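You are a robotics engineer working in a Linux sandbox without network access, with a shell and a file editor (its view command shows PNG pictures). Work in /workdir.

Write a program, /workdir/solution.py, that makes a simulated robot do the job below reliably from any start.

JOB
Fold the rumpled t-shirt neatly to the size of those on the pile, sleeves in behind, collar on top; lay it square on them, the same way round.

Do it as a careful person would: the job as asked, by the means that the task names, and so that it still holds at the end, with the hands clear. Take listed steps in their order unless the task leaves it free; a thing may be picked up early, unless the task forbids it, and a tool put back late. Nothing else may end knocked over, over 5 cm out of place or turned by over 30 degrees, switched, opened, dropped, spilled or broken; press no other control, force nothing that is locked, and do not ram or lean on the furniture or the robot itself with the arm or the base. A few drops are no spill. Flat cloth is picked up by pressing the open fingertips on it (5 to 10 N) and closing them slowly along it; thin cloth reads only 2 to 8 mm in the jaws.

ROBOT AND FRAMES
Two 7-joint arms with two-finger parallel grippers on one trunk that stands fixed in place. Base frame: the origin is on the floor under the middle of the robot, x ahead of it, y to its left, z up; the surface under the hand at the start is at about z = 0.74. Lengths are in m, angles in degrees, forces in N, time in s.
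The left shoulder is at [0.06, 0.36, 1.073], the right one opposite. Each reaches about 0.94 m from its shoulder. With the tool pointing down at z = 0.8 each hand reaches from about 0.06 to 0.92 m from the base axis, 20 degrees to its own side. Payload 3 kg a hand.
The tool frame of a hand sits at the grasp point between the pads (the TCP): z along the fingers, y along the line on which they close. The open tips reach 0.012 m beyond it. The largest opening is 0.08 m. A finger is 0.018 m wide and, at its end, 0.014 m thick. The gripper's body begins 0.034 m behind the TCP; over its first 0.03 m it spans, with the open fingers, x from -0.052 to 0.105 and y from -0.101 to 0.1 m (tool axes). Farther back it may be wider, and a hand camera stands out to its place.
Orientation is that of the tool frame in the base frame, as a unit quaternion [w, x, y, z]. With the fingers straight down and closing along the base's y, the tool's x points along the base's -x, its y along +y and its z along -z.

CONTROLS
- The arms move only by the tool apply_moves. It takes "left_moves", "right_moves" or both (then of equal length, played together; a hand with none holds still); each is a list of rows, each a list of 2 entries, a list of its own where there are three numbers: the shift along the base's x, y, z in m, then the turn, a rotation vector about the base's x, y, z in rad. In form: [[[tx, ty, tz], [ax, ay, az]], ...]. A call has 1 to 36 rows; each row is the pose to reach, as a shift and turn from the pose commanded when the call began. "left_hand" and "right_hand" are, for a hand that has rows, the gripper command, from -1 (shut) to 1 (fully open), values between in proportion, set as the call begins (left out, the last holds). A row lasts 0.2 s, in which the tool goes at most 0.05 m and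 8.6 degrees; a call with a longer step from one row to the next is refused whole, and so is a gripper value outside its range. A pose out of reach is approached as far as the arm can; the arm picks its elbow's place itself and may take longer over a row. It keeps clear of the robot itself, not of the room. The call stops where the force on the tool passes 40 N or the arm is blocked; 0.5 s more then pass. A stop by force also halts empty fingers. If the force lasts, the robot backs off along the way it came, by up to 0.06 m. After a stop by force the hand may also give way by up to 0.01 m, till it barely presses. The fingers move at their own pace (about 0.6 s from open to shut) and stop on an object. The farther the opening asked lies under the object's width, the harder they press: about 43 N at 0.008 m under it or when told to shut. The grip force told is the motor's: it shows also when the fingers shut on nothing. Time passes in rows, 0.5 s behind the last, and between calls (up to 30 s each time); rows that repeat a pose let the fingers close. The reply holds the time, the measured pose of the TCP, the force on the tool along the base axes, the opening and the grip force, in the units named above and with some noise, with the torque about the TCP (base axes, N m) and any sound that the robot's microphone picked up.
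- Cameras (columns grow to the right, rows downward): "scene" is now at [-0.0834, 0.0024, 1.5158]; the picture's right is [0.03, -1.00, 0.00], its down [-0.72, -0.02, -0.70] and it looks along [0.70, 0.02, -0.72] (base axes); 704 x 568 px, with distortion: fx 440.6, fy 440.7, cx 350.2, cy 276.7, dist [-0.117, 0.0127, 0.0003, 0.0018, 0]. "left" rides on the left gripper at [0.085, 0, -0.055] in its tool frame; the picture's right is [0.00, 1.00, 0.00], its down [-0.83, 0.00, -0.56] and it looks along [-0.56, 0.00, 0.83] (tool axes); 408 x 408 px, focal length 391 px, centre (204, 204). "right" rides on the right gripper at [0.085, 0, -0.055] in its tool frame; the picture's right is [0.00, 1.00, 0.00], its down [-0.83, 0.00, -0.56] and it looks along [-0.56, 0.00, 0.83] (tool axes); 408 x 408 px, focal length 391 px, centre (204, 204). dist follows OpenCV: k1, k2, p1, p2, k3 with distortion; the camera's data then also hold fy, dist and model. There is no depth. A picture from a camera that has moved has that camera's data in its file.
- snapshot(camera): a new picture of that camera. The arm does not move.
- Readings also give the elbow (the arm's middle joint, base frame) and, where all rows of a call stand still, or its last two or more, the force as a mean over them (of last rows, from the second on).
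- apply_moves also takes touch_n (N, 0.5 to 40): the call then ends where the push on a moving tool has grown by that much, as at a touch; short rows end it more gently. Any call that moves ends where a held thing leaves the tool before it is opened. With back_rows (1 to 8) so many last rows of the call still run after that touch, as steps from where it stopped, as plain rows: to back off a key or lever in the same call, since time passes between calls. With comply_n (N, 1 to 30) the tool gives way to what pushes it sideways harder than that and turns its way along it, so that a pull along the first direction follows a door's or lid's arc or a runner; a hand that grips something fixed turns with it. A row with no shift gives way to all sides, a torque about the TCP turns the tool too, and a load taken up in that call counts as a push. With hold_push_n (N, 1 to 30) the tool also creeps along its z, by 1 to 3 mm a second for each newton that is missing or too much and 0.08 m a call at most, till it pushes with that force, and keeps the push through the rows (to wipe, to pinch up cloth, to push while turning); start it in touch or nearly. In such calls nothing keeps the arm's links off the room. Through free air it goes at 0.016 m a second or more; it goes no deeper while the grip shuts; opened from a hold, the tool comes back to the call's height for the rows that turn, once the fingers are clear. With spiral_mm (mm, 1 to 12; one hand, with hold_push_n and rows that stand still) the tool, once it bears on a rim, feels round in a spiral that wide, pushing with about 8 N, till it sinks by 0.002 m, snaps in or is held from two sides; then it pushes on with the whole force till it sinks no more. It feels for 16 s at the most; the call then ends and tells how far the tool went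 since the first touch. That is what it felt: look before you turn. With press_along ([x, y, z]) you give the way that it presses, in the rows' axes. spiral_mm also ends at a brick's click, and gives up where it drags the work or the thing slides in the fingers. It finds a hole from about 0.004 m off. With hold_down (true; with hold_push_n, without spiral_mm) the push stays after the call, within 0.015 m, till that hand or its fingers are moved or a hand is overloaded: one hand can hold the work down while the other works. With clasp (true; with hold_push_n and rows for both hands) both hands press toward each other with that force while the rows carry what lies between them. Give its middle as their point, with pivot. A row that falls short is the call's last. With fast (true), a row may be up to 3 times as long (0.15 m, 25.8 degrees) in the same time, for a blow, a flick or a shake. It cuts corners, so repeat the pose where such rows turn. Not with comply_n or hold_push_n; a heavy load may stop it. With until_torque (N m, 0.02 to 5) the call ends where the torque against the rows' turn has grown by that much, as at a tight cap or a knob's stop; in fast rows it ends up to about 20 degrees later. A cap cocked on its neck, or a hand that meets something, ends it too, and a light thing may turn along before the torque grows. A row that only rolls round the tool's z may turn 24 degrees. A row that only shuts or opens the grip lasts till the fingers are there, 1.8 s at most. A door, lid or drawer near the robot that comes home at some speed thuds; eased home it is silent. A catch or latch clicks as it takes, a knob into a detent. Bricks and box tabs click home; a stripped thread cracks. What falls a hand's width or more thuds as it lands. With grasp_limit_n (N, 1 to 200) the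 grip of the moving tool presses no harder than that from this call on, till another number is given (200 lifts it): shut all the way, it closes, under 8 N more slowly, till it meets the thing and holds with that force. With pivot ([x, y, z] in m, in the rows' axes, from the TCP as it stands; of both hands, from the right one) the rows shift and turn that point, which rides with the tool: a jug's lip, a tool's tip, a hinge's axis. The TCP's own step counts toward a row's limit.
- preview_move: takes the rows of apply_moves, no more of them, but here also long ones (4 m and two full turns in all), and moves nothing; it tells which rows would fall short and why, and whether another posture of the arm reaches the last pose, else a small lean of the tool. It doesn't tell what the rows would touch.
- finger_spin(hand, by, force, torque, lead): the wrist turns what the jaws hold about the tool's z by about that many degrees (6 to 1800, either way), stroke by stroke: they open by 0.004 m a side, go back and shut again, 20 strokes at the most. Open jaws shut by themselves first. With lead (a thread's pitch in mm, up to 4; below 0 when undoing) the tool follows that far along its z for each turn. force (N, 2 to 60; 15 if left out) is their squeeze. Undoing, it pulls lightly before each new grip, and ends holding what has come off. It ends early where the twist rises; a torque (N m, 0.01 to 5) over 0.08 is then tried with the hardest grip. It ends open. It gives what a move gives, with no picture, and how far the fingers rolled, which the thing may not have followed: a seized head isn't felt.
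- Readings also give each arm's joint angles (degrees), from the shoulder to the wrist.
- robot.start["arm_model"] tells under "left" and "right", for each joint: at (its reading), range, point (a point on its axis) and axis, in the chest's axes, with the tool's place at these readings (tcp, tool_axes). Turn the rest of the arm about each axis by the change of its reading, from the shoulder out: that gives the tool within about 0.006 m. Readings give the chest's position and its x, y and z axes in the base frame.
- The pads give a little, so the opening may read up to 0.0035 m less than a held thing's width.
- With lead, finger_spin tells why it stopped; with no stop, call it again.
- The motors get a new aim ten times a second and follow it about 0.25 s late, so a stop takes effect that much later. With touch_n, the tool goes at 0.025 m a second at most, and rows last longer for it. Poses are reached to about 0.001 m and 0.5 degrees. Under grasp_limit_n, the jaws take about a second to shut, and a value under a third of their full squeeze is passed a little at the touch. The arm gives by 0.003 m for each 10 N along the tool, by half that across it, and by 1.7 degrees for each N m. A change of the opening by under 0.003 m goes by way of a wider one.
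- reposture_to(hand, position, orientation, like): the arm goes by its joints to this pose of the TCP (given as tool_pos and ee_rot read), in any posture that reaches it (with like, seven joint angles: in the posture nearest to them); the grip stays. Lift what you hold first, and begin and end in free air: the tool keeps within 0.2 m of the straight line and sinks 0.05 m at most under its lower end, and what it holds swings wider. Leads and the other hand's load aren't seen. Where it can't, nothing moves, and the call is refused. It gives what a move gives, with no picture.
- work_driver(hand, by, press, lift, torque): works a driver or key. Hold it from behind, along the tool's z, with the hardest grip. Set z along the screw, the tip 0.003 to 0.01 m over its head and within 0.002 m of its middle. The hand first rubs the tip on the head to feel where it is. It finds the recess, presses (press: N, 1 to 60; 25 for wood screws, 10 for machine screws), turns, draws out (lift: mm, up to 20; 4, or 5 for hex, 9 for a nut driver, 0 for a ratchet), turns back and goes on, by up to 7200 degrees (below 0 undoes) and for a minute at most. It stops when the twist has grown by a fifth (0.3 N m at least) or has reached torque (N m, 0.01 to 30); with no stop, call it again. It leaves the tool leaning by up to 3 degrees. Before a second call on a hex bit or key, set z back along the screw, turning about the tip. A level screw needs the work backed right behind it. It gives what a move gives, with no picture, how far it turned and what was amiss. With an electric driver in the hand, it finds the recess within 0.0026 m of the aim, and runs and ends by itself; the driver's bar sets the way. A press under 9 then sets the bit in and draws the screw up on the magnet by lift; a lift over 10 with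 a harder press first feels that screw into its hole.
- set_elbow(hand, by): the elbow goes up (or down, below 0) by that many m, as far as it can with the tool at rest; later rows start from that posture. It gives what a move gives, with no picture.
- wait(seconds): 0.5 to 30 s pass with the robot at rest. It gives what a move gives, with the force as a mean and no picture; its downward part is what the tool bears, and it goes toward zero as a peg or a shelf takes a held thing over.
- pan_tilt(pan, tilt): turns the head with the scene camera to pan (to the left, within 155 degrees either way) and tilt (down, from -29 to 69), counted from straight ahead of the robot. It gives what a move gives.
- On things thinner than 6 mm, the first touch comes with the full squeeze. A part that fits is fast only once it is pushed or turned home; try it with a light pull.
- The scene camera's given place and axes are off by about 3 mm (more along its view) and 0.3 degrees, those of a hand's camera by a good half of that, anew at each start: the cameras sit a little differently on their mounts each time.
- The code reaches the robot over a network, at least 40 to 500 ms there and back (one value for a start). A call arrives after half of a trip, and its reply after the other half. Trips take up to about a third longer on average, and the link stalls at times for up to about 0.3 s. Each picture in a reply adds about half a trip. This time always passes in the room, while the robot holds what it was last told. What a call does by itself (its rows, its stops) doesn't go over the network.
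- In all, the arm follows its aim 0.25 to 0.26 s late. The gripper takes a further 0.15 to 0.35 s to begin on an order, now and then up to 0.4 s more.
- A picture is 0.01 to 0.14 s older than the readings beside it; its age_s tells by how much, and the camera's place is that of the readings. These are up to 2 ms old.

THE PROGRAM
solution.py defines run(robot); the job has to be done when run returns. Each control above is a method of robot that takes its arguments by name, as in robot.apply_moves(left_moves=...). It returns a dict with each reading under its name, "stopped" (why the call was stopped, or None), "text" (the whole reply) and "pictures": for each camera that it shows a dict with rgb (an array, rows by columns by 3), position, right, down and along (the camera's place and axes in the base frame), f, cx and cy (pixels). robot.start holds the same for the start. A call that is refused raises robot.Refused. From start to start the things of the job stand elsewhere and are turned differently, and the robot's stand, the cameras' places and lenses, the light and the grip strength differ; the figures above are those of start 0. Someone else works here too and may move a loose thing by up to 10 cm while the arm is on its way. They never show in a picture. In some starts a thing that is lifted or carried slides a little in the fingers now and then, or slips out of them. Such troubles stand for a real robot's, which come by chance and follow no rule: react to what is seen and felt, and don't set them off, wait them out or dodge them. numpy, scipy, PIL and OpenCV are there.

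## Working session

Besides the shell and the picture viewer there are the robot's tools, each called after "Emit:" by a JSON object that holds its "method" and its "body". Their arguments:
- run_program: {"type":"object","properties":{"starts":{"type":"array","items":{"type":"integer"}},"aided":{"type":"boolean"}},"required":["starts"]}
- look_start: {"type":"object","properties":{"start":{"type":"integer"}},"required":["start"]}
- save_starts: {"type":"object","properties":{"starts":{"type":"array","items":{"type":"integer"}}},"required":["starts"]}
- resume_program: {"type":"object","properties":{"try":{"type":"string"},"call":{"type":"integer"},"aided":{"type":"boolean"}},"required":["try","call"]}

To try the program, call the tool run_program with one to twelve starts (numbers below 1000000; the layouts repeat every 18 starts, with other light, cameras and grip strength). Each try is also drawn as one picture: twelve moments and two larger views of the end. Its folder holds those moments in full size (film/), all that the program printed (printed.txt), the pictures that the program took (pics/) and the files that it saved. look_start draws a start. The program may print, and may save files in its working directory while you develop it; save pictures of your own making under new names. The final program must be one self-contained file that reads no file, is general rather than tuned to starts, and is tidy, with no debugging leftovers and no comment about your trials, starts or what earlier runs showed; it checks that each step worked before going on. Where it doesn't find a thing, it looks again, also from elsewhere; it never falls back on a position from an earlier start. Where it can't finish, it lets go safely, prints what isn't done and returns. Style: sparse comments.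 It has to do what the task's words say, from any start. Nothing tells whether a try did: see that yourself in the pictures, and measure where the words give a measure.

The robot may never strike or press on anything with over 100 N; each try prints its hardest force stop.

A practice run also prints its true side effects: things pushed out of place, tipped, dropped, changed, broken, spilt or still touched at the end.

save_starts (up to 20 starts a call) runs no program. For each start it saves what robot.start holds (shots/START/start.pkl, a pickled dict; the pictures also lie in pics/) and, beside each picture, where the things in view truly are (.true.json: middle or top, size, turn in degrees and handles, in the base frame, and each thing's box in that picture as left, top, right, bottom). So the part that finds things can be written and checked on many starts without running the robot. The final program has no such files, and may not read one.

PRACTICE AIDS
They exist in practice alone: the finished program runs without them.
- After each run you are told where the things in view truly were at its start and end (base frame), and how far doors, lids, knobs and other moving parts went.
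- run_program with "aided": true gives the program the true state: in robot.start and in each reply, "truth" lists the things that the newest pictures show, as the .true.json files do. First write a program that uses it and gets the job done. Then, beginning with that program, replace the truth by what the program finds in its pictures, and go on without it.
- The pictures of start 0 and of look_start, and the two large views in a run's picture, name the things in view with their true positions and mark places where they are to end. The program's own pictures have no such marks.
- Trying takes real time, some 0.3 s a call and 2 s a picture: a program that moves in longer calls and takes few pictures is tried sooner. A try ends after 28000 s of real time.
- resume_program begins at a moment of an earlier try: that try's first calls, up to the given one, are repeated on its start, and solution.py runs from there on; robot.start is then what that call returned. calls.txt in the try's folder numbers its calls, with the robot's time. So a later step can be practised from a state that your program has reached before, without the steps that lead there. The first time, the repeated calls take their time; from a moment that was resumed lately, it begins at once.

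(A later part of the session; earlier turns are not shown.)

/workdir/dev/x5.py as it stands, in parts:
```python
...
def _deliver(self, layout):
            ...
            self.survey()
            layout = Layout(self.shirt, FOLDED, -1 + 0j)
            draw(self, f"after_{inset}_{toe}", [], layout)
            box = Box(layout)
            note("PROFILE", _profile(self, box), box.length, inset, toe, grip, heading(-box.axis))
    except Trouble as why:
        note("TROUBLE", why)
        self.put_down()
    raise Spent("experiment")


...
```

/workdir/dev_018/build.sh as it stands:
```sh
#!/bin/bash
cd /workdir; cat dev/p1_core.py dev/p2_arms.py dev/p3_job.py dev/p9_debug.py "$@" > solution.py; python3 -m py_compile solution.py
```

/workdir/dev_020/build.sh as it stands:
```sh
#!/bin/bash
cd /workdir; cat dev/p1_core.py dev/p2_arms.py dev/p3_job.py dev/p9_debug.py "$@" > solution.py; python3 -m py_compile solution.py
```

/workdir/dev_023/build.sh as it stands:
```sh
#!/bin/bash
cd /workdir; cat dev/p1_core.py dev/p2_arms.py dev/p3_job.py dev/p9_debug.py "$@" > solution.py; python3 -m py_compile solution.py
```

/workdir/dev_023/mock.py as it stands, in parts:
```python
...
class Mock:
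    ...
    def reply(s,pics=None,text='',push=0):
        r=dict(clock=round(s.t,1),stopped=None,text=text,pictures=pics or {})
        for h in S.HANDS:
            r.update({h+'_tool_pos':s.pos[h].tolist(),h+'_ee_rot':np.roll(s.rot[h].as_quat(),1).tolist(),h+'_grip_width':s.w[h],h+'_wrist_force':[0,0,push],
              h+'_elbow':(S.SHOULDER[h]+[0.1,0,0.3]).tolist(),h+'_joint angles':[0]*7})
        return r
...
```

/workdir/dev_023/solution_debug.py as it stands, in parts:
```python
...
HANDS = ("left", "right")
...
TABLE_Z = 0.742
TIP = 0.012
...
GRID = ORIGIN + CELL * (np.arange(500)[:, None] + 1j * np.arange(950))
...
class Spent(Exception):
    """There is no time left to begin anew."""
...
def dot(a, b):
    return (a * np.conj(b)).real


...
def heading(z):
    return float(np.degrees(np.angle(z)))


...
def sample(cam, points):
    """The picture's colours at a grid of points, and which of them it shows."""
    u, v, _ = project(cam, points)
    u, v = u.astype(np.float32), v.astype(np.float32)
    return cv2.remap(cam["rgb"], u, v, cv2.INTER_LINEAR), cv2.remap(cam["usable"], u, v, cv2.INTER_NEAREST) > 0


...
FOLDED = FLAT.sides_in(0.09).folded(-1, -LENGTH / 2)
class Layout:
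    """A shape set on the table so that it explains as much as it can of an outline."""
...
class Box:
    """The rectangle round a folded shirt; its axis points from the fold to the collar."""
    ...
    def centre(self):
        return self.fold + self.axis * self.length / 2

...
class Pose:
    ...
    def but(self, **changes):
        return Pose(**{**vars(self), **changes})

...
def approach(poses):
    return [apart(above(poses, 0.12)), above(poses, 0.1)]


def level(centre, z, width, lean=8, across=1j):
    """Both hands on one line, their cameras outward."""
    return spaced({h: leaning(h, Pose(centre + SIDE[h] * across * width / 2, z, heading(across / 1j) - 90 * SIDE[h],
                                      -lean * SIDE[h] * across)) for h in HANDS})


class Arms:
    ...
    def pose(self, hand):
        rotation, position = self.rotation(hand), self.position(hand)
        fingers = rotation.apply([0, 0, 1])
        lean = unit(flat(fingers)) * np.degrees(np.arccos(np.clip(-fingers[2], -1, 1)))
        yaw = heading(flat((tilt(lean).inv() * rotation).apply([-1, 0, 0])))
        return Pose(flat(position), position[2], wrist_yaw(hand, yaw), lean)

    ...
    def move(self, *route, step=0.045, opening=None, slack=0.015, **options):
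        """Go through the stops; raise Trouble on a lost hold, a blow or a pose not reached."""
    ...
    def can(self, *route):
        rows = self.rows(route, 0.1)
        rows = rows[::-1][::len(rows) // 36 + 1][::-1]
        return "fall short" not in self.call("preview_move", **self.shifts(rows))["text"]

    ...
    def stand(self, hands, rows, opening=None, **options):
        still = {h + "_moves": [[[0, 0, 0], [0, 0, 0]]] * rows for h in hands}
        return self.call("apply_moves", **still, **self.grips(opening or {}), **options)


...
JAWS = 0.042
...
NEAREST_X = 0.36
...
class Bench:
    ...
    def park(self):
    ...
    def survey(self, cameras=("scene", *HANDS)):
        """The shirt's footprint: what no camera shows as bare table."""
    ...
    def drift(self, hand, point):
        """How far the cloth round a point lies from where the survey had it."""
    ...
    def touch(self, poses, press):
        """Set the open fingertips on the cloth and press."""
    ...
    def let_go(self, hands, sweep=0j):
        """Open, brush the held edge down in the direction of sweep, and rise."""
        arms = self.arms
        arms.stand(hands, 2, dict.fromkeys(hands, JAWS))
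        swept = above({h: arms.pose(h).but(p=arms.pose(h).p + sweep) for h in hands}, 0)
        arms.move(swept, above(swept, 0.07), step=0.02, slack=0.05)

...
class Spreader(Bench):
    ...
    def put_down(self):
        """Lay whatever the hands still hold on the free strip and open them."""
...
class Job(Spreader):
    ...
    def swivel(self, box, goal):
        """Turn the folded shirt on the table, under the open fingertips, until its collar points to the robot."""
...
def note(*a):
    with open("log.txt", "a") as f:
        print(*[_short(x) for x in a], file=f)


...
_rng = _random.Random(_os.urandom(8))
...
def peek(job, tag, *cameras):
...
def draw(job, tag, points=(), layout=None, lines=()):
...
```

```bash
cd /workdir; cat > dev/x6.py <<'E'


def _profile(self, box):
    z = (GRID[self.shirt] - box.fold) / box.axis
    out = []
    for lo, hi in ((0.015, 0.05), (0.13, 0.19)):
        part = z.imag[(z.real > lo) & (z.real < hi)]
        out += [round(1000 * abs(v)) for v in np.percentile(part, (1, 99))]
    return out


def _deliver(self, layout):
    box, arms = Box(layout), self.arms
    drop, turned = box.length - 0.012, dot(box.axis, -self.pile.axis) > 0.9
    if not turned:
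        return self.swivel(box, complex(max(self.edge + 0.15, NEAREST_X + 0.1), max(min(0, self.middle + 0.05), self.pile.centre.imag + 0.325)))
    variants = [(0.012, 0), (0.019, 0), (0.004, 9), (0.012, 9), (0.019, 9)]
    todo = _rng.sample(variants, 5) + _rng.sample(variants, 5)
    note("PROFILE", _profile(self, box), box.length)
    try:
        for k in range(5):
            across, drop = -1j * box.axis, box.length - 0.012
            width, press = min(box.width, 0.188) - 0.05, _rng.choice((6, 10))
            lean = np.degrees(np.arcsin((0.227 - width) / 0.4))
            way = dict(zip(HANDS, todo[2 * k:]))
            poses = level(box.fold, TABLE_Z + TIP, width, lean, across)
            poses = {h: p.but(p=p.p + way[h][0] * box.axis, lean=p.lean + way[h][1] * box.axis) for h, p in poses.items()}
            if not arms.can(*approach(poses), poses):
                note("NOPLAN", way)
                continue
            opening = {h: 0.052 if way[h][0] > 0.015 else JAWS for h in HANDS}
            arms.move(*approach(poses), opening=opening, slack=0.03)
            poses = {h: p.but(p=p.p + self.drift(h, p.p)) for h, p in poses.items()}
            self.touch(poses, press)
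            zs = [arms.pose(h).z for h in HANDS]
            for _ in range(3):
                if not arms.stand(poses, 5, dict.fromkeys(poses, 0), hold_push_n=press)["stopped"]:
                    break
            grip = [round(1000 * arms.now[h + "_grip_width"], 1) for h in HANDS]
            held = {h: arms.pose(h) for h in HANDS}
            note("GRIP", press, *[f"{h} {way[h][0]} {way[h][1]} {g} {z:.4f}" for h, g, z in zip(HANDS, grip, zs)])
            if min(grip) > 0.5:
                fold, width = (held["left"].p + held["right"].p) / 2, abs(dot(held["left"].p - held["right"].p, across)) + 0.003
                depth = {h: (way[h][0] - (way["left"][0] + way["right"][0]) / 2) for h in HANDS}
                fix = lambda stop: {h: p.but(z=p.z - depth[h] / 2) for h, p in stop.items()}
                lift = [level(fold + 0.6 * box.axis * drop * (1 - np.cos(a)), held["left"].z + drop * np.sin(a), width, lean + 4, across)
                        for a in np.radians((20, 45, 70, 90))]
                lift.append(level(fold + 0.6 * box.axis * drop, TABLE_Z + drop + 0.075, width, lean + 4))
                arms.move(*map(fix, lift), step=0.04, slack=0.03)
                peek(self, f"hang")
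                rest = complex(max(self.edge + 0.15, NEAREST_X + 0.1) + 0.1, fold.imag)
                path = [(0.8, drop + 0.045, 1), (1, drop + 0.045, 1), (1, drop + 0.045, 1), (1, drop + 0.005, 1), (0.75, 0.75 * drop + 0.008, 1),
                        (0.5, 0.5 * drop + 0.01, 1), (0.25, 0.25 * drop + 0.02, 1), (0, 0.032, 0)]
                arms.move(*[fix(level(rest - s * (drop + 0.01), TABLE_Z + z, width, lean + k * 4)) for s, z, k in path], step=0.035, slack=0.02)
            self.let_go(HANDS, 0.025)
            self.park()
            self.survey()
            layout = Layout(self.shirt, FOLDED, -1 + 0j)
            draw(self, f"after", [], layout)
            box = Box(layout)
            note("PROFILE", _profile(self, box), box.length, heading(-box.axis))
    except Trouble as why:
        note("TROUBLE", why)
        self.put_down()
    raise Spent("experiment")


Job.deliver = _deliver
TIME_LIMIT = 400
E
dev/build.sh dev/x6.py; time python3 dev/mock.py 1 3 2>&1 | cut -c1-200; grep -E "PROFILE|NOPLAN|GRIP" /tmp/mock/3/log.txt; grep -h -B12 "met nothing" runs/024_start112/log.txt | cut -c1-220
```

```text
Not done: experiment.
3 STEP edge 1.434 0.308 0.45 | lay_away (0.8+0.146j) 0.45 | STEP crease 0.024 | lay_toward (0.41+0.146j) (0.867+0.146j) 0.337 | STEP turn 1 0.268 [[left,(0.664+0.335j),-89.771,0j],[right,(0.743+0.042j
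PROFILE [95,96,96,96] 0.229
GRIP 6 left 0.019 9 3.0 0.7560 right 0.012 0 3.0 0.7560
PROFILE [92,97,97,94] 0.216 -1.53
GRIP 10 left 0.019 0 3.0 0.7560 right 0.012 9 3.0 0.7560
PROFILE [91,99,98,92] 0.204 -1.728
GRIP 10 left 0.004 9 3.0 0.7560 right 0.019 0 3.0 0.7560
PROFILE [95,95,95,95] 0.194 3.329
GRIP 10 left 0.012 0 3.0 0.7560 right 0.004 9 3.0 0.7560
[208] apply t=375.2 real=17   l:[0.615, 0.119, 0.76] w=42.3 F=[-1.4, 1.3, 5.7] e=[0.31, 0.29, 1.27] r:[0.602, -0.029, 0.757] w=42.3 F=[1.4, 0.0, 3.7] e=[0.28, -0.2, 1.25]
[209] apply t=377.9 real=21   l:[0.615, 0.119, 0.761] w=2.0 F=[1.1, -0.1, 5.6] e=[0.32, 0.29, 1.27] r:[0.603, -0.027, 0.756] w=0.0 F=[-1.6, -1.2, 6.2] e=[0.29, -0.2, 1.25]
REPINCH [right] [0.756]
[210] apply t=378.9 real=7   l:[0.615, 0.119, 0.761] w=2.0 F=[0.8, 0.0, 5.6] e=[0.32, 0.29, 1.27] r:[0.602, -0.027, 0.778] w=0.0 F=[0.0, -0.1, 0.4] e=[0.28, -0.21, 1.26]
[211] apply t=380.4 real=10   l:[0.615, 0.119, 0.76] w=2.0 F=[1.2, -0.4, 6.2] e=[0.32, 0.29, 1.27] r:[0.602, -0.027, 0.778] w=41.9 F=[0.8, 0.0, 0.0] e=[0.28, -0.21, 1.26]
[212] apply t=381.6 real=9   l:[0.615, 0.118, 0.76] w=2.0 F=[0.2, 1.4, 6.3] e=[0.32, 0.29, 1.27] r:[0.596, -0.025, 0.768] w=42.1 F=[-0.7, 0.3, 0.1] e=[0.28, -0.21, 1.26]
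[213] apply t=382.7 real=8 stopped in row 3 (right hand): the arm was blocked (arm near the other  l:[0.615, 0.118, 0.761] w=2.0 F=[-0.1, 0.0, 3.4] e=[0.31, 0.29, 1.26] r:[0.595, -0.024, 0.765] w=42.1 F=[0.5, 0.2, -0.3] 
[214] apply t=383.6 real=7 stopped in row 2 (left hand): the arm was blocked (arm near the other   l:[0.615, 0.119, 0.762] w=2.0 F=[0.7, -0.4, 2.1] e=[0.31, 0.29, 1.26] r:[0.596, -0.024, 0.765] w=42.1 F=[-0.1, 0.1, -0.8]
[215] apply t=384.6 real=8 stopped in row 2 (left hand): the arm was blocked (arm near the other   l:[0.615, 0.119, 0.762] w=2.0 F=[0.1, 0.0, 1.7] e=[0.31, 0.3, 1.27] r:[0.596, -0.024, 0.764] w=42.1 F=[-0.1, -0.1, 0.3] e
[216] apply t=385.7 real=8 stopped in row 3 (right hand): the arm was blocked (arm near the other  l:[0.615, 0.119, 0.762] w=2.0 F=[0.2, 0.5, 1.4] e=[0.31, 0.29, 1.27] r:[0.596, -0.023, 0.762] w=42.1 F=[1.4, 0.0, -0.1] e
[217] apply t=386.6 real=6 stopped in row 2 (left hand): the arm was blocked (arm near the other   l:[0.615, 0.119, 0.763] w=2.0 F=[-0.5, 0.2, 1.1] e=[0.31, 0.29, 1.27] r:[0.595, -0.023, 0.762] w=42.1 F=[-0.5, -0.1, 0.6]
[218] apply t=387.5 real=7 stopped in row 2 (left hand): the arm was blocked (arm near the other   l:[0.615, 0.119, 0.763] w=2.0 F=[-0.4, 0.1, 0.1] e=[0.31, 0.29, 1.27] r:[0.595, -0.023, 0.762] w=42.1 F=[-0.6, -0.3, 0.8]
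TROUBLE the fingertips met nothing
real	0m32.188s
user	0m29.131s
sys	0m2.027s
```

Emit:
{"method": "run_program", "body": {"starts": [109,103,116,110,127,111,102,114,105,106,107,108]}}

```text
start 109: the program ran to its end; ended at 387 s after 211 calls; force stops 0; side effects: none; picture: runs/025_start109/film.png
truly, at the start (base frame, m): teal t-shirt middle [0.593, -0.026, 0.762]; folded teal t-shirt middle [0.515, -0.33, 0.771], turned -89.0 degrees; folded teal t-shirt middle [0.525, -0.326, 0.75], turned -91.0 degrees; capacitor block middle [0.53, -0.541, 0.766], turned -90.0 degrees; diode block middle [0.595, -0.541, 0.76], turned 90.0 degrees; yellow lamp block middle [0.66, -0.541, 0.763], turned -90.0 degrees; power resistor block middle [0.465, -0.541, 0.762], turned -90.0 degrees; switch block middle [0.625, 0.405, 0.749], turned -90.0 degrees; power resistor block middle [0.725, -0.541, 0.762], turned -90.0 degrees; saddle clip middle [0.685, 0.405, 0.749], turned -90.0 degrees; dimmer block middle [0.595, -0.593, 0.764], turned -90.0 degrees; toggle block middle [0.53, -0.593, 0.765], turned 90.0 degrees; buzzer block middle [0.66, -0.593, 0.762], turned -90.0 degrees; diode block middle [0.465, -0.593, 0.76], turned -90.0 degrees; bulb block middle [0.725, -0.593, 0.766], turned 90.0 degrees; buggy motor middle [0.755, 0.432, 0.747], turned 180.0 degrees
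truly, at the end (base frame, m): teal t-shirt middle [0.487, 0.006, 0.752]; folded teal t-shirt middle [0.515, -0.33, 0.771], turned -89.0 degrees; folded teal t-shirt middle [0.525, -0.326, 0.75], turned -91.0 degrees; switch block middle [0.625, 0.405, 0.749], turned -90.0 degrees; saddle clip middle [0.685, 0.405, 0.749], turned -90.0 degrees
Not done: experiment.

start 103: the program ran to its end; ended at 405 s after 254 calls; force stops 0; side effects: none; picture: runs/025_start103/film.png
truly, at the start (base frame, m): teal t-shirt middle [0.582, -0.068, 0.762]; folded teal t-shirt middle [0.515, -0.379, 0.771], turned -89.0 degrees; folded teal t-shirt middle [0.525, -0.375, 0.75], turned -91.0 degrees; switch block middle [0.625, 0.355, 0.749], turned -90.0 degrees; saddle clip middle [0.685, 0.355, 0.749], turned -90.0 degrees; power resistor block middle [0.465, -0.591, 0.762], turned -90.0 degrees; capacitor block middle [0.53, -0.591, 0.766], turned -90.0 degrees; buggy motor middle [0.755, 0.382, 0.747], turned -180.0 degrees; diode block middle [0.595, -0.591, 0.76], turned 90.0 degrees; pusher propeller middle [0.835, 0.34, 0.746], turned -90.0 degrees
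truly, at the end (base frame, m): teal t-shirt middle [0.496, 0.011, 0.753]; folded teal t-shirt middle [0.515, -0.379, 0.771], turned -89.0 degrees; folded teal t-shirt middle [0.525, -0.375, 0.75], turned -91.0 degrees; switch block middle [0.625, 0.355, 0.749], turned -90.0 degrees; saddle clip middle [0.685, 0.355, 0.749], turned -90.0 degrees
Not done: experiment.

start 116: the program ran to its end; ended at 350 s after 225 calls; force stops 0; side effects: none; picture: runs/025_start116/film.png
truly, at the start (base frame, m): teal t-shirt middle [0.59, -0.116, 0.762]; folded teal t-shirt middle [0.515, -0.43, 0.771], turned -89.0 degrees; folded teal t-shirt middle [0.525, -0.426, 0.75], turned -91.0 degrees; power resistor block middle [0.465, -0.641, 0.762], turned -90.0 degrees; capacitor block middle [0.53, -0.641, 0.766], turned -90.0 degrees; saddle clip middle [0.685, 0.305, 0.749], turned -90.0 degrees; switch block middle [0.625, 0.305, 0.749], turned -90.0 degrees; diode block middle [0.595, -0.641, 0.76], turned 90.0 degrees; buggy motor middle [0.755, 0.332, 0.747], turned 180.0 degrees; pusher propeller middle [0.835, 0.29, 0.746], turned -90.0 degrees; diode block middle [0.465, -0.693, 0.76], turned -90.0 degrees
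truly, at the end (base frame, m): teal t-shirt middle [0.488, -0.006, 0.751]; folded teal t-shirt middle [0.515, -0.43, 0.771], turned -89.0 degrees; folded teal t-shirt middle [0.525, -0.426, 0.75], turned -91.0 degrees; switch block middle [0.625, 0.305, 0.749], turned -90.0 degrees; saddle clip middle [0.685, 0.305, 0.749], turned -90.0 degrees
Not done: experiment.

start 110: the program ran to its end; ended at 409 s after 247 calls; force stops 0; side effects: none; picture: runs/025_start110/film.png
truly, at the start (base frame, m): teal t-shirt middle [0.675, -0.026, 0.762]; folded teal t-shirt middle [0.615, -0.279, 0.771], turned -89.0 degrees; folded teal t-shirt middle [0.625, -0.275, 0.75], turned -91.0 degrees; switch block middle [0.725, 0.455, 0.749], turned -90.0 degrees; saddle clip middle [0.785, 0.455, 0.749], turned -90.0 degrees; power resistor block middle [0.565, -0.491, 0.762], turned -90.0 degrees; capacitor block middle [0.63, -0.491, 0.766], turned -90.0 degrees; diode block middle [0.565, -0.543, 0.76], turned -90.0 degrees; buggy motor middle [0.855, 0.482, 0.747], turned -180.0 degrees
truly, at the end (base frame, m): teal t-shirt middle [0.572, 0.049, 0.752]; folded teal t-shirt middle [0.615, -0.279, 0.771], turned -89.0 degrees; folded teal t-shirt middle [0.625, -0.275, 0.75], turned -91.0 degrees; switch block middle [0.725, 0.455, 0.749], turned -90.0 degrees; saddle clip middle [0.785, 0.455, 0.749], turned -90.0 degrees
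Not done: the shirt is not folded and checked on the pile in the time allowed.

start 127: the program ran to its end; ended at 369 s after 208 calls; force stops 0; side effects: none; picture: runs/025_start127/film.png
truly, at the start (base frame, m): teal t-shirt middle [0.593, -0.026, 0.762]; folded teal t-shirt middle [0.515, -0.329, 0.771], turned -89.0 degrees; folded teal t-shirt middle [0.525, -0.325, 0.75], turned -91.0 degrees; diode block middle [0.595, -0.541, 0.76], turned 90.0 degrees; capacitor block middle [0.53, -0.541, 0.766], turned -90.0 degrees; yellow lamp block middle [0.66, -0.541, 0.763], turned -90.0 degrees; power resistor block middle [0.465, -0.541, 0.762], turned -90.0 degrees; power resistor block middle [0.725, -0.541, 0.762], turned -90.0 degrees; dimmer block middle [0.595, -0.593, 0.764], turned -90.0 degrees; toggle block middle [0.53, -0.593, 0.765], turned 90.0 degrees; buzzer block middle [0.66, -0.593, 0.762], turned -90.0 degrees; diode block middle [0.465, -0.593, 0.76], turned -90.0 degrees; bulb block middle [0.725, -0.593, 0.766], turned 90.0 degrees; switch block middle [0.625, 0.405, 0.749], turned -90.0 degrees; saddle clip middle [0.685, 0.405, 0.749], turned -90.0 degrees
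truly, at the end (base frame, m): teal t-shirt middle [0.483, 0.001, 0.751]; folded teal t-shirt middle [0.515, -0.329, 0.771], turned -89.0 degrees; folded teal t-shirt middle [0.525, -0.325, 0.75], turned -91.0 degrees; switch block middle [0.625, 0.405, 0.749], turned -90.0 degrees; saddle clip middle [0.685, 0.405, 0.749], turned -90.0 degrees
Not done: experiment.

start 111: the program ran to its end; ended at 372 s after 212 calls; force stops 0; side effects: none; picture: runs/025_start111/film.png
truly, at the start (base frame, m): teal t-shirt middle [0.649, 0.061, 0.762]; folded teal t-shirt middle [0.565, -0.229, 0.771], turned -89.0 degrees; folded teal t-shirt middle [0.575, -0.225, 0.75], turned -91.0 degrees; capacitor block middle [0.58, -0.441, 0.766], turned -90.0 degrees; diode block middle [0.645, -0.441, 0.76], turned 90.0 degrees; yellow lamp block middle [0.71, -0.441, 0.763], turned -90.0 degrees; power resistor block middle [0.515, -0.441, 0.762], turned -90.0 degrees; power resistor block middle [0.775, -0.441, 0.762], turned -90.0 degrees; dimmer block middle [0.645, -0.493, 0.764], turned -90.0 degrees; toggle block middle [0.58, -0.493, 0.765], turned 90.0 degrees; buzzer block middle [0.71, -0.493, 0.762], turned -90.0 degrees; diode block middle [0.515, -0.493, 0.76], turned -90.0 degrees; bulb block middle [0.775, -0.493, 0.766], turned 90.0 degrees; switch block middle [0.675, 0.505, 0.749], turned -90.0 degrees
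truly, at the end (base frame, m): teal t-shirt middle [0.524, 0.093, 0.752]; folded teal t-shirt middle [0.565, -0.229, 0.771], turned -89.0 degrees; folded teal t-shirt middle [0.575, -0.225, 0.75], turned -91.0 degrees; switch block middle [0.675, 0.505, 0.749], turned -90.0 degrees; saddle clip middle [0.735, 0.505, 0.749], turned -90.0 degrees
Not done: experiment.

start 102: the program ran to its end; ended at 484 s after 231 calls; force stops 0; side effects: none; picture: runs/025_start102/film.png
truly, at the start (base frame, m): teal t-shirt middle [0.535, -0.031, 0.762]; folded teal t-shirt middle [0.565, -0.329, 0.771], turned -89.0 degrees; folded teal t-shirt middle [0.575, -0.325, 0.75], turned -91.0 degrees; capacitor block middle [0.58, -0.541, 0.766], turned -90.0 degrees; switch block middle [0.675, 0.405, 0.749], turned -90.0 degrees; power resistor block middle [0.515, -0.541, 0.762], turned -90.0 degrees; diode block middle [0.645, -0.541, 0.76], turned 90.0 degrees; saddle clip middle [0.735, 0.405, 0.749], turned -90.0 degrees; yellow lamp block middle [0.71, -0.541, 0.763], turned -90.0 degrees; toggle block middle [0.58, -0.593, 0.765], turned 90.0 degrees; dimmer block middle [0.645, -0.593, 0.764], turned -90.0 degrees; diode block middle [0.515, -0.593, 0.76], turned -90.0 degrees; power resistor block middle [0.775, -0.541, 0.762], turned -90.0 degrees; buggy motor middle [0.805, 0.432, 0.747], turned -180.0 degrees; buzzer block middle [0.71, -0.593, 0.762], turned -90.0 degrees
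truly, at the end (base frame, m): teal t-shirt middle [0.525, -0.001, 0.752]; folded teal t-shirt middle [0.565, -0.329, 0.771], turned -89.0 degrees; folded teal t-shirt middle [0.575, -0.325, 0.75], turned -91.0 degrees; switch block middle [0.675, 0.405, 0.749], turned -90.0 degrees; saddle clip middle [0.735, 0.405, 0.749], turned -90.0 degrees
Not done: experiment.

start 114: the program ran to its end; ended at 477 s after 232 calls; force stops 0; side effects: none; picture: runs/025_start114/film.png
truly, at the start (base frame, m): teal t-shirt middle [0.531, -0.027, 0.762]; folded teal t-shirt middle [0.465, -0.33, 0.771], turned -89.0 degrees; folded teal t-shirt middle [0.475, -0.325, 0.75], turned -91.0 degrees; saddle clip middle [0.635, 0.405, 0.749], turned -90.0 degrees; switch block middle [0.575, 0.405, 0.749], turned -90.0 degrees; capacitor block middle [0.48, -0.541, 0.766], turned -90.0 degrees; diode block middle [0.545, -0.541, 0.76], turned 90.0 degrees; power resistor block middle [0.415, -0.541, 0.762], turned -90.0 degrees; yellow lamp block middle [0.61, -0.541, 0.763], turned -90.0 degrees; buggy motor middle [0.705, 0.432, 0.747], turned -180.0 degrees; pusher propeller middle [0.785, 0.39, 0.746], turned -90.0 degrees; dimmer block middle [0.545, -0.593, 0.764], turned -90.0 degrees; toggle block middle [0.48, -0.593, 0.765], turned 90.0 degrees; power resistor block middle [0.675, -0.541, 0.762], turned -90.0 degrees; diode block middle [0.415, -0.593, 0.76], turned -90.0 degrees; buzzer block middle [0.61, -0.593, 0.762], turned -90.0 degrees
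truly, at the end (base frame, m): teal t-shirt middle [0.494, 0.002, 0.751]; folded teal t-shirt middle [0.465, -0.33, 0.771], turned -89.0 degrees; folded teal t-shirt middle [0.475, -0.325, 0.75], turned -91.0 degrees; switch block middle [0.575, 0.405, 0.749], turned -90.0 degrees; saddle clip middle [0.635, 0.405, 0.749], turned -90.0 degrees
Not done: experiment.

start 105: the program ran to its end; ended at 431 s after 258 calls; force stops 0; side effects: none; picture: runs/025_start105/film.png
truly, at the start (base frame, m): teal t-shirt middle [0.671, 0.046, 0.762]; folded teal t-shirt middle [0.615, -0.279, 0.771], turned -89.0 degrees; folded teal t-shirt middle [0.625, -0.275, 0.75], turned -91.0 degrees; power resistor block middle [0.565, -0.491, 0.762], turned -90.0 degrees; capacitor block middle [0.63, -0.491, 0.766], turned -90.0 degrees; diode block middle [0.695, -0.491, 0.76], turned 90.0 degrees; diode block middle [0.565, -0.543, 0.76], turned -90.0 degrees; toggle block middle [0.63, -0.543, 0.765], turned 90.0 degrees; yellow lamp block middle [0.76, -0.491, 0.763], turned -90.0 degrees; dimmer block middle [0.695, -0.543, 0.764], turned -90.0 degrees; switch block middle [0.725, 0.455, 0.749], turned -90.0 degrees; saddle clip middle [0.785, 0.455, 0.749], turned -90.0 degrees; buzzer block middle [0.76, -0.543, 0.762], turned -90.0 degrees; power resistor block middle [0.825, -0.491, 0.762], turned -90.0 degrees; bulb block middle [0.825, -0.543, 0.766], turned 90.0 degrees; buggy motor middle [0.855, 0.482, 0.747], turned -180.0 degrees
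truly, at the end (base frame, m): teal t-shirt middle [0.589, 0.05, 0.752]; folded teal t-shirt middle [0.615, -0.279, 0.771], turned -89.0 degrees; folded teal t-shirt middle [0.625, -0.275, 0.75], turned -91.0 degrees; switch block middle [0.725, 0.455, 0.749], turned -90.0 degrees; saddle clip middle [0.785, 0.455, 0.749], turned -90.0 degrees
Not done: experiment.

start 106: the program ran to its end; ended at 374 s after 210 calls; force stops 0; side effects: none; picture: runs/025_start106/film.png
truly, at the start (base frame, m): teal t-shirt middle [0.577, 0.061, 0.762]; folded teal t-shirt middle [0.565, -0.229, 0.771], turned -89.0 degrees; folded teal t-shirt middle [0.575, -0.225, 0.75], turned -91.0 degrees; capacitor block middle [0.58, -0.441, 0.766], turned -90.0 degrees; diode block middle [0.645, -0.441, 0.76], turned 90.0 degrees; power resistor block middle [0.515, -0.441, 0.762], turned -90.0 degrees; yellow lamp block middle [0.71, -0.441, 0.763], turned -90.0 degrees; switch block middle [0.675, 0.505, 0.749], turned -90.0 degrees; power resistor block middle [0.775, -0.441, 0.762], turned -90.0 degrees; toggle block middle [0.58, -0.493, 0.765], turned 90.0 degrees; dimmer block middle [0.645, -0.493, 0.764], turned -90.0 degrees
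truly, at the end (base frame, m): teal t-shirt middle [0.519, 0.105, 0.752]; folded teal t-shirt middle [0.565, -0.229, 0.771], turned -89.0 degrees; folded teal t-shirt middle [0.575, -0.225, 0.75], turned -91.0 degrees; switch block middle [0.675, 0.505, 0.749], turned -90.0 degrees; saddle clip middle [0.735, 0.505, 0.749], turned -90.0 degrees
Not done: experiment.

start 107: the program ran to its end; ended at 423 s after 229 calls; force stops 0; side effects: none; picture: runs/025_start107/film.png
truly, at the start (base frame, m): teal t-shirt middle [0.583, 0.263, 0.762]; folded teal t-shirt middle [0.565, -0.03, 0.771], turned -89.0 degrees; folded teal t-shirt middle [0.575, -0.026, 0.75], turned -91.0 degrees; yellow lamp block middle [0.71, -0.241, 0.763], turned -90.0 degrees; diode block middle [0.645, -0.241, 0.76], turned 90.0 degrees; capacitor block middle [0.58, -0.241, 0.766], turned -90.0 degrees; power resistor block middle [0.775, -0.241, 0.762], turned -90.0 degrees; dimmer block middle [0.645, -0.293, 0.764], turned -90.0 degrees; buzzer block middle [0.71, -0.293, 0.762], turned -90.0 degrees; power resistor block middle [0.515, -0.241, 0.762], turned -90.0 degrees; bulb block middle [0.775, -0.293, 0.766], turned 90.0 degrees; toggle block middle [0.58, -0.293, 0.765], turned 90.0 degrees; diode block middle [0.515, -0.293, 0.76], turned -90.0 degrees; switch block middle [0.675, 0.705, 0.749], turned -90.0 degrees
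truly, at the end (base frame, m): teal t-shirt middle [0.515, 0.302, 0.752]; folded teal t-shirt middle [0.565, -0.03, 0.771], turned -89.0 degrees; folded teal t-shirt middle [0.575, -0.026, 0.75], turned -91.0 degrees; switch block middle [0.675, 0.705, 0.749], turned -90.0 degrees; saddle clip middle [0.735, 0.705, 0.749], turned -90.0 degrees
Not done: experiment.

start 108: the program ran to its end; ended at 333 s after 208 calls; force stops 0; side effects: none; picture: runs/025_start108/film.png
truly, at the start (base frame, m): teal t-shirt middle [0.662, -0.037, 0.762]; folded teal t-shirt middle [0.615, -0.329, 0.771], turned -89.0 degrees; folded teal t-shirt middle [0.625, -0.325, 0.75], turned -91.0 degrees; power resistor block middle [0.565, -0.541, 0.762], turned -90.0 degrees; capacitor block middle [0.63, -0.541, 0.766], turned -90.0 degrees; switch block middle [0.725, 0.405, 0.749], turned -90.0 degrees; diode block middle [0.565, -0.593, 0.76], turned -90.0 degrees; diode block middle [0.695, -0.541, 0.76], turned 90.0 degrees; saddle clip middle [0.785, 0.405, 0.749], turned -90.0 degrees; toggle block middle [0.63, -0.593, 0.765], turned 90.0 degrees
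truly, at the end (base frame, m): teal t-shirt middle [0.58, 0.007, 0.753]; folded teal t-shirt middle [0.615, -0.329, 0.771], turned -89.0 degrees; folded teal t-shirt middle [0.625, -0.325, 0.75], turned -91.0 degrees; switch block middle [0.725, 0.405, 0.749], turned -90.0 degrees; saddle clip middle [0.785, 0.405, 0.749], turned -90.0 degrees
Not done: experiment.
```

```bash
cd /workdir; for d in runs/025_start*; do echo "== ${d##*start} $(grep -hE '^STEP' $d/log.txt | awk '{printf "%s ", $2}')"; grep -hE "^PROFILE|^TROUBLE|^REPINCH|^NOPLAN|^GRIP" $d/log.txt | cut -c1-120 | sed 's/PROFILE //' | awk '/^GRIP/{printf "%s -> ",$0;next}{print}' | sed 's/GRIP //; s/left/L/; s/right/R/'; done; python3 - <<'E'
import glob,collections,numpy as np
D=collections.defaultdict(list);P=collections.defaultdict(list)
for f in glob.glob('/workdir/runs/025_start*/log.txt'):
    for l in open(f):
        if l.startswith('GRIP'):
            t=l.split()
            for o in (2,7): D[t[o+1],t[o+2]].append(float(t[o+3])); P[t[1]].append(float(t[o+3]))
for k in sorted(D): print(k,round(np.mean(D[k]),2),sorted(D[k]))
for k in P: print(k,np.mean(P[k]))
E
```

```text
== 102 ends edge edge crease turn turn swivel 
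[90,94,92,92] 0.218
6 L 0.004 9 6.3 0.7599 R 0.019 9 8.5 0.7598 -> [90,90,100,92] 0.218 4.531
6 L 0.019 0 6.5 0.7617 R 0.012 9 8.3 0.7590 -> [91,95,106,98] 0.218 1.131
6 L 0.012 0 5.8 0.7616 R 0.004 9 7.0 0.7588 -> [91,97,111,103] 0.22 0.014
6 L 0.019 0 7.1 0.7615 R 0.012 9 7.9 0.7589 -> [95,94,134,102] 0.219 3.981
10 L 0.012 0 4.4 0.7612 R 0.019 9 9.0 0.7595 -> [103,93,151,101] 0.217 10.894
== 103 ends ends edge edge crease turn turn swivel 
REPINCH [L] [0.761]
TROUBLE the trailing tip is out of reach 
[91,93,93,90] 0.217
6 L 0.012 0 4.8 0.7620 R 0.004 9 6.1 0.7590 -> [92,95,97,95] 0.211 -0.303
6 L 0.019 9 6.9 0.7598 R 0.019 0 6.3 0.7615 -> [93,94,98,98] 0.211 0.793
6 L 0.012 9 7.9 0.7593 R 0.012 0 5.3 0.7616 -> [94,93,103,106] 0.211 -2.804
10 L 0.019 0 8.5 0.7604 R 0.012 9 6.5 0.7590 -> [96,94,101,115] 0.207 -5.881
10 L 0.019 9 9.1 0.7593 R 0.004 9 6.1 0.7589 -> [97,90,105,104] 0.208 -2.743
== 105 ends edge ends edge crease turn turn swivel 
[89,90,90,91] 0.215
6 L 0.019 9 7.6 0.7597 R 0.019 0 7.8 0.7619 -> [91,92,88,91] 0.211 -3.174
6 L 0.004 9 6.5 0.7590 R 0.012 0 6.0 0.7626 -> [89,92,94,96] 0.21 0.541
6 L 0.012 9 7.9 0.7590 R 0.004 9 5.8 0.7589 -> [91,91,94,102] 0.209 -4.361
6 L 0.012 9 6.9 0.7589 R 0.012 0 6.3 0.7615 -> [89,93,101,111] 0.205 -0.115
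10 L 0.019 0 7.9 0.7607 R 0.019 9 7.7 0.7595 -> [90,90,95,118] 0.21 -3.237
== 106 ends edge crease turn turn swivel 
[88,88,92,91] 0.218
6 L 0.019 0 8.5 0.7625 R 0.019 9 7.8 0.7599 -> [88,90,95,91] 0.215 2.798
10 L 0.012 9 9.3 0.7589 R 0.012 0 4.7 0.7611 -> [87,87,91,98] 0.21 -3.417
10 L 0.004 9 7.2 0.7591 R 0.012 0 5.0 0.7611 -> [88,87,93,92] 0.217 1.199
10 L 0.019 0 8.2 0.7607 R 0.019 9 8.4 0.7595 -> [88,86,92,89] 0.212 3.948
10 L 0.004 9 6.3 0.7590 R 0.012 9 8.0 0.7588 -> [86,86,92,88] 0.215 3.024
== 107 ends edge edge crease turn turn swivel 
[93,89,93,91] 0.218
10 L 0.012 0 6.0 0.7610 R 0.012 9 7.1 0.7583 -> [93,93,105,102] 0.219 -0.645
10 L 0.019 9 7.3 0.7592 R 0.019 0 7.0 0.7621 -> [91,93,104,100] 0.215 -0.491
10 L 0.004 9 5.6 0.7589 R 0.012 9 7.1 0.7581 -> [88,93,102,99] 0.218 5.626
6 L 0.019 9 7.9 0.7598 R 0.012 0 6.8 0.7627 -> [90,91,100,104] 0.219 -3.323
6 L 0.019 0 7.2 0.7614 R 0.004 9 7.5 0.7584 -> [92,90,104,102] 0.215 -0.008
== 108 ends edge crease turn turn swivel 
[94,93,93,95] 0.212
10 L 0.019 0 8.8 0.7608 R 0.012 0 7.3 0.7612 -> [93,92,95,98] 0.209 -5.012
6 L 0.012 9 8.2 0.7593 R 0.004 9 5.4 0.7589 -> [94,88,96,99] 0.211 -4.521
10 L 0.019 9 10.2 0.7594 R 0.012 9 7.7 0.7589 -> [91,92,96,97] 0.214 -0.414
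10 L 0.019 0 9.7 0.7602 R 0.012 0 6.7 0.7602 -> [91,85,94,97] 0.213 -3.649
6 L 0.019 9 10.3 0.7597 R 0.004 9 6.1 0.7592 -> [92,84,97,102] 0.215 -8.171
== 109 ends edge crease turn turn swivel 
[93,95,94,92] 0.213
6 L 0.012 9 7.2 0.7594 R 0.004 9 6.4 0.7592 -> [94,96,106,100] 0.217 -1.084
10 L 0.019 0 8.4 0.7611 R 0.019 9 7.6 0.7595 -> [94,98,102,99] 0.217 1.467
10 L 0.012 0 6.2 0.7610 R 0.019 9 8.1 0.7593 -> [92,94,99,98] 0.211 4.55
10 L 0.012 0 7.5 0.7607 R 0.012 9 7.7 0.7588 -> [90,96,105,96] 0.212 2.337
10 L 0.019 0 7.8 0.7606 R 0.004 9 7.4 0.7590 -> [92,92,117,91] 0.211 -0.464
== 110 ends edge crease edge edge edge edge edge crease turn turn swivel 
REPINCH [R] [0.757]
== 111 ends edge crease turn turn swivel 
[88,89,92,92] 0.212
6 L 0.012 9 8.5 0.7594 R 0.004 9 7.9 0.7592 -> [86,89,92,94] 0.213 -1.114
10 L 0.019 0 9.0 0.7604 R 0.019 9 8.0 0.7596 -> [84,90,94,94] 0.212 2.513
6 L 0.012 0 8.1 0.7611 R 0.019 9 8.3 0.7597 -> [85,87,90,92] 0.209 1.388
10 L 0.019 0 8.1 0.7609 R 0.004 9 8.4 0.7592 -> [84,86,91,89] 0.211 0.348
6 L 0.012 0 7.3 0.7620 R 0.012 9 7.9 0.7592 -> [86,87,89,89] 0.211 1.59
== 114 ends edge edge crease turn turn swivel 
[92,93,94,94] 0.216
6 L 0.019 0 7.8 0.7618 R 0.019 9 8.2 0.7597 -> [92,93,95,94] 0.215 2.339
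10 L 0.012 9 7.3 0.7588 R 0.012 0 6.7 0.7607 -> [92,94,96,93] 0.213 -1.569
10 L 0.004 9 8.1 0.7589 R 0.019 0 7.2 0.7603 -> [89,92,93,95] 0.212 2.053
10 L 0.019 9 8.3 0.7596 R 0.012 9 7.6 0.7589 -> [90,91,93,95] 0.212 -3.816
6 L 0.012 0 6.7 0.7613 R 0.004 9 6.5 0.7589 -> [92,92,95,97] 0.21 -2.264
== 116 ends edge crease turn turn turn swivel 
TROUBLE a move ended 0.081 m short (out of reach) 
[94,96,97,93] 0.218
10 L 0.012 9 6.3 0.7589 R 0.019 0 7.9 0.7609 -> [93,96,100,96] 0.207 0.611
6 L 0.012 0 5.4 0.7617 R 0.004 9 6.3 0.7590 -> [91,95,118,96] 0.206 0.266
6 L 0.019 9 7.0 0.7597 R 0.019 0 7.1 0.7620 -> [91,95,116,96] 0.211 -0.446
6 L 0.004 9 5.6 0.7590 R 0.019 9 7.8 0.7598 -> [93,94,126,98] 0.209 5.504
6 L 0.012 9 6.0 0.7593 R 0.012 0 7.4 0.7615 -> [94,94,136,99] 0.211 1.764
== 127 ends edge crease turn turn swivel 
[88,86,89,89] 0.212
10 L 0.012 9 5.9 0.7592 R 0.004 9 5.9 0.7593 -> [89,87,92,92] 0.212 -0.495
10 L 0.019 9 7.9 0.7594 R 0.012 0 6.8 0.7609 -> [88,88,95,95] 0.214 -3.423
10 L 0.019 0 8.6 0.7608 R 0.019 9 7.5 0.7594 -> [86,87,95,95] 0.214 3.14
6 L 0.012 9 8.1 0.7587 R 0.019 0 7.4 0.7610 -> [87,89,96,98] 0.22 3.853
6 L 0.004 9 6.8 0.7591 R 0.012 0 4.8 0.7619 -> [88,90,98,110] 0.221 0.068
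('0.004', '9') 6.6 [5.4, 5.6, 5.6, 5.8, 5.9, 6.1, 6.1, 6.1, 6.3, 6.3, 6.3, 6.4, 6.5, 6.5, 6.8, 7.0, 7.2, 7.4, 7.5, 7.9, 8.1, 8.4]
('0.012', '0') 6.18 [4.4, 4.7, 4.8, 4.8, 5.0, 5.3, 5.4, 5.8, 6.0, 6.0, 6.2, 6.3, 6.7, 6.7, 6.7, 6.8, 6.8, 7.3, 7.3, 7.4, 7.5, 8.1]
('0.012', '9') 7.51 [5.9, 6.0, 6.3, 6.5, 6.9, 7.1, 7.1, 7.2, 7.3, 7.6, 7.7, 7.7, 7.9, 7.9, 7.9, 7.9, 8.0, 8.1, 8.2, 8.3, 8.5, 9.3]
('0.019', '0') 7.85 [6.3, 6.5, 7.0, 7.1, 7.1, 7.2, 7.2, 7.4, 7.8, 7.8, 7.8, 7.9, 7.9, 8.1, 8.2, 8.4, 8.5, 8.5, 8.6, 8.8, 9.0, 9.7]
('0.019', '9') 8.15 [6.9, 7.0, 7.3, 7.5, 7.6, 7.6, 7.7, 7.8, 7.8, 7.9, 7.9, 8.0, 8.1, 8.2, 8.3, 8.3, 8.4, 8.5, 9.0, 9.1, 10.2, 10.3]
6 7.066071428571428
10 7.462962962962963
```

```bash
cd /workdir; ls; wc -l dev/*.py; cat dev/build.sh; cat dev/ed.py
```

```text
__pycache__
dev
dev_018
dev_020
dev_023
pics
runs
shots
solution.py
start0
    95 dev/base.py
    21 dev/e1.py
    21 dev/e2.py
    30 dev/e3.py
    16 dev/e4.py
    31 dev/e5.py
    27 dev/e6.py
     5 dev/ed.py
     6 dev/lg.py
   118 dev/mock.py
    11 dev/mont.py
    26 dev/offline.py
   553 dev/old2_p3_job.py
   476 dev/old_p3_job.py
   369 dev/p1_core.py
   238 dev/p2_arms.py
   715 dev/p3_job.py
    80 dev/p9_debug.py
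    39 dev/util.py
    32 dev/x1.py
    54 dev/x2.py
    51 dev/x3.py
    29 dev/x4.py
    56 dev/x5.py
    69 dev/x6.py
  3168 total
#!/bin/bash
cd /workdir; cat dev/p1_core.py dev/p2_arms.py dev/p3_job.py dev/p9_debug.py "$@" > solution.py; python3 -m py_compile solution.py
def sub(path, old, new):
    s=open(path).read(); assert s.count(old)==1,(path,old,s.count(old)); open(path,'w').write(s.replace(old,new))
def between(path, a, b, new):
    s=open(path).read(); i=s.index(a); j=s.index(b,i) if b else len(s); open(path,'w').write(s[:i]+new+s[j:])
P1,P2,P3,P9='/workdir/dev/p1_core.py','/workdir/dev/p2_arms.py','/workdir/dev/p3_job.py','/workdir/dev/p9_debug.py'
```

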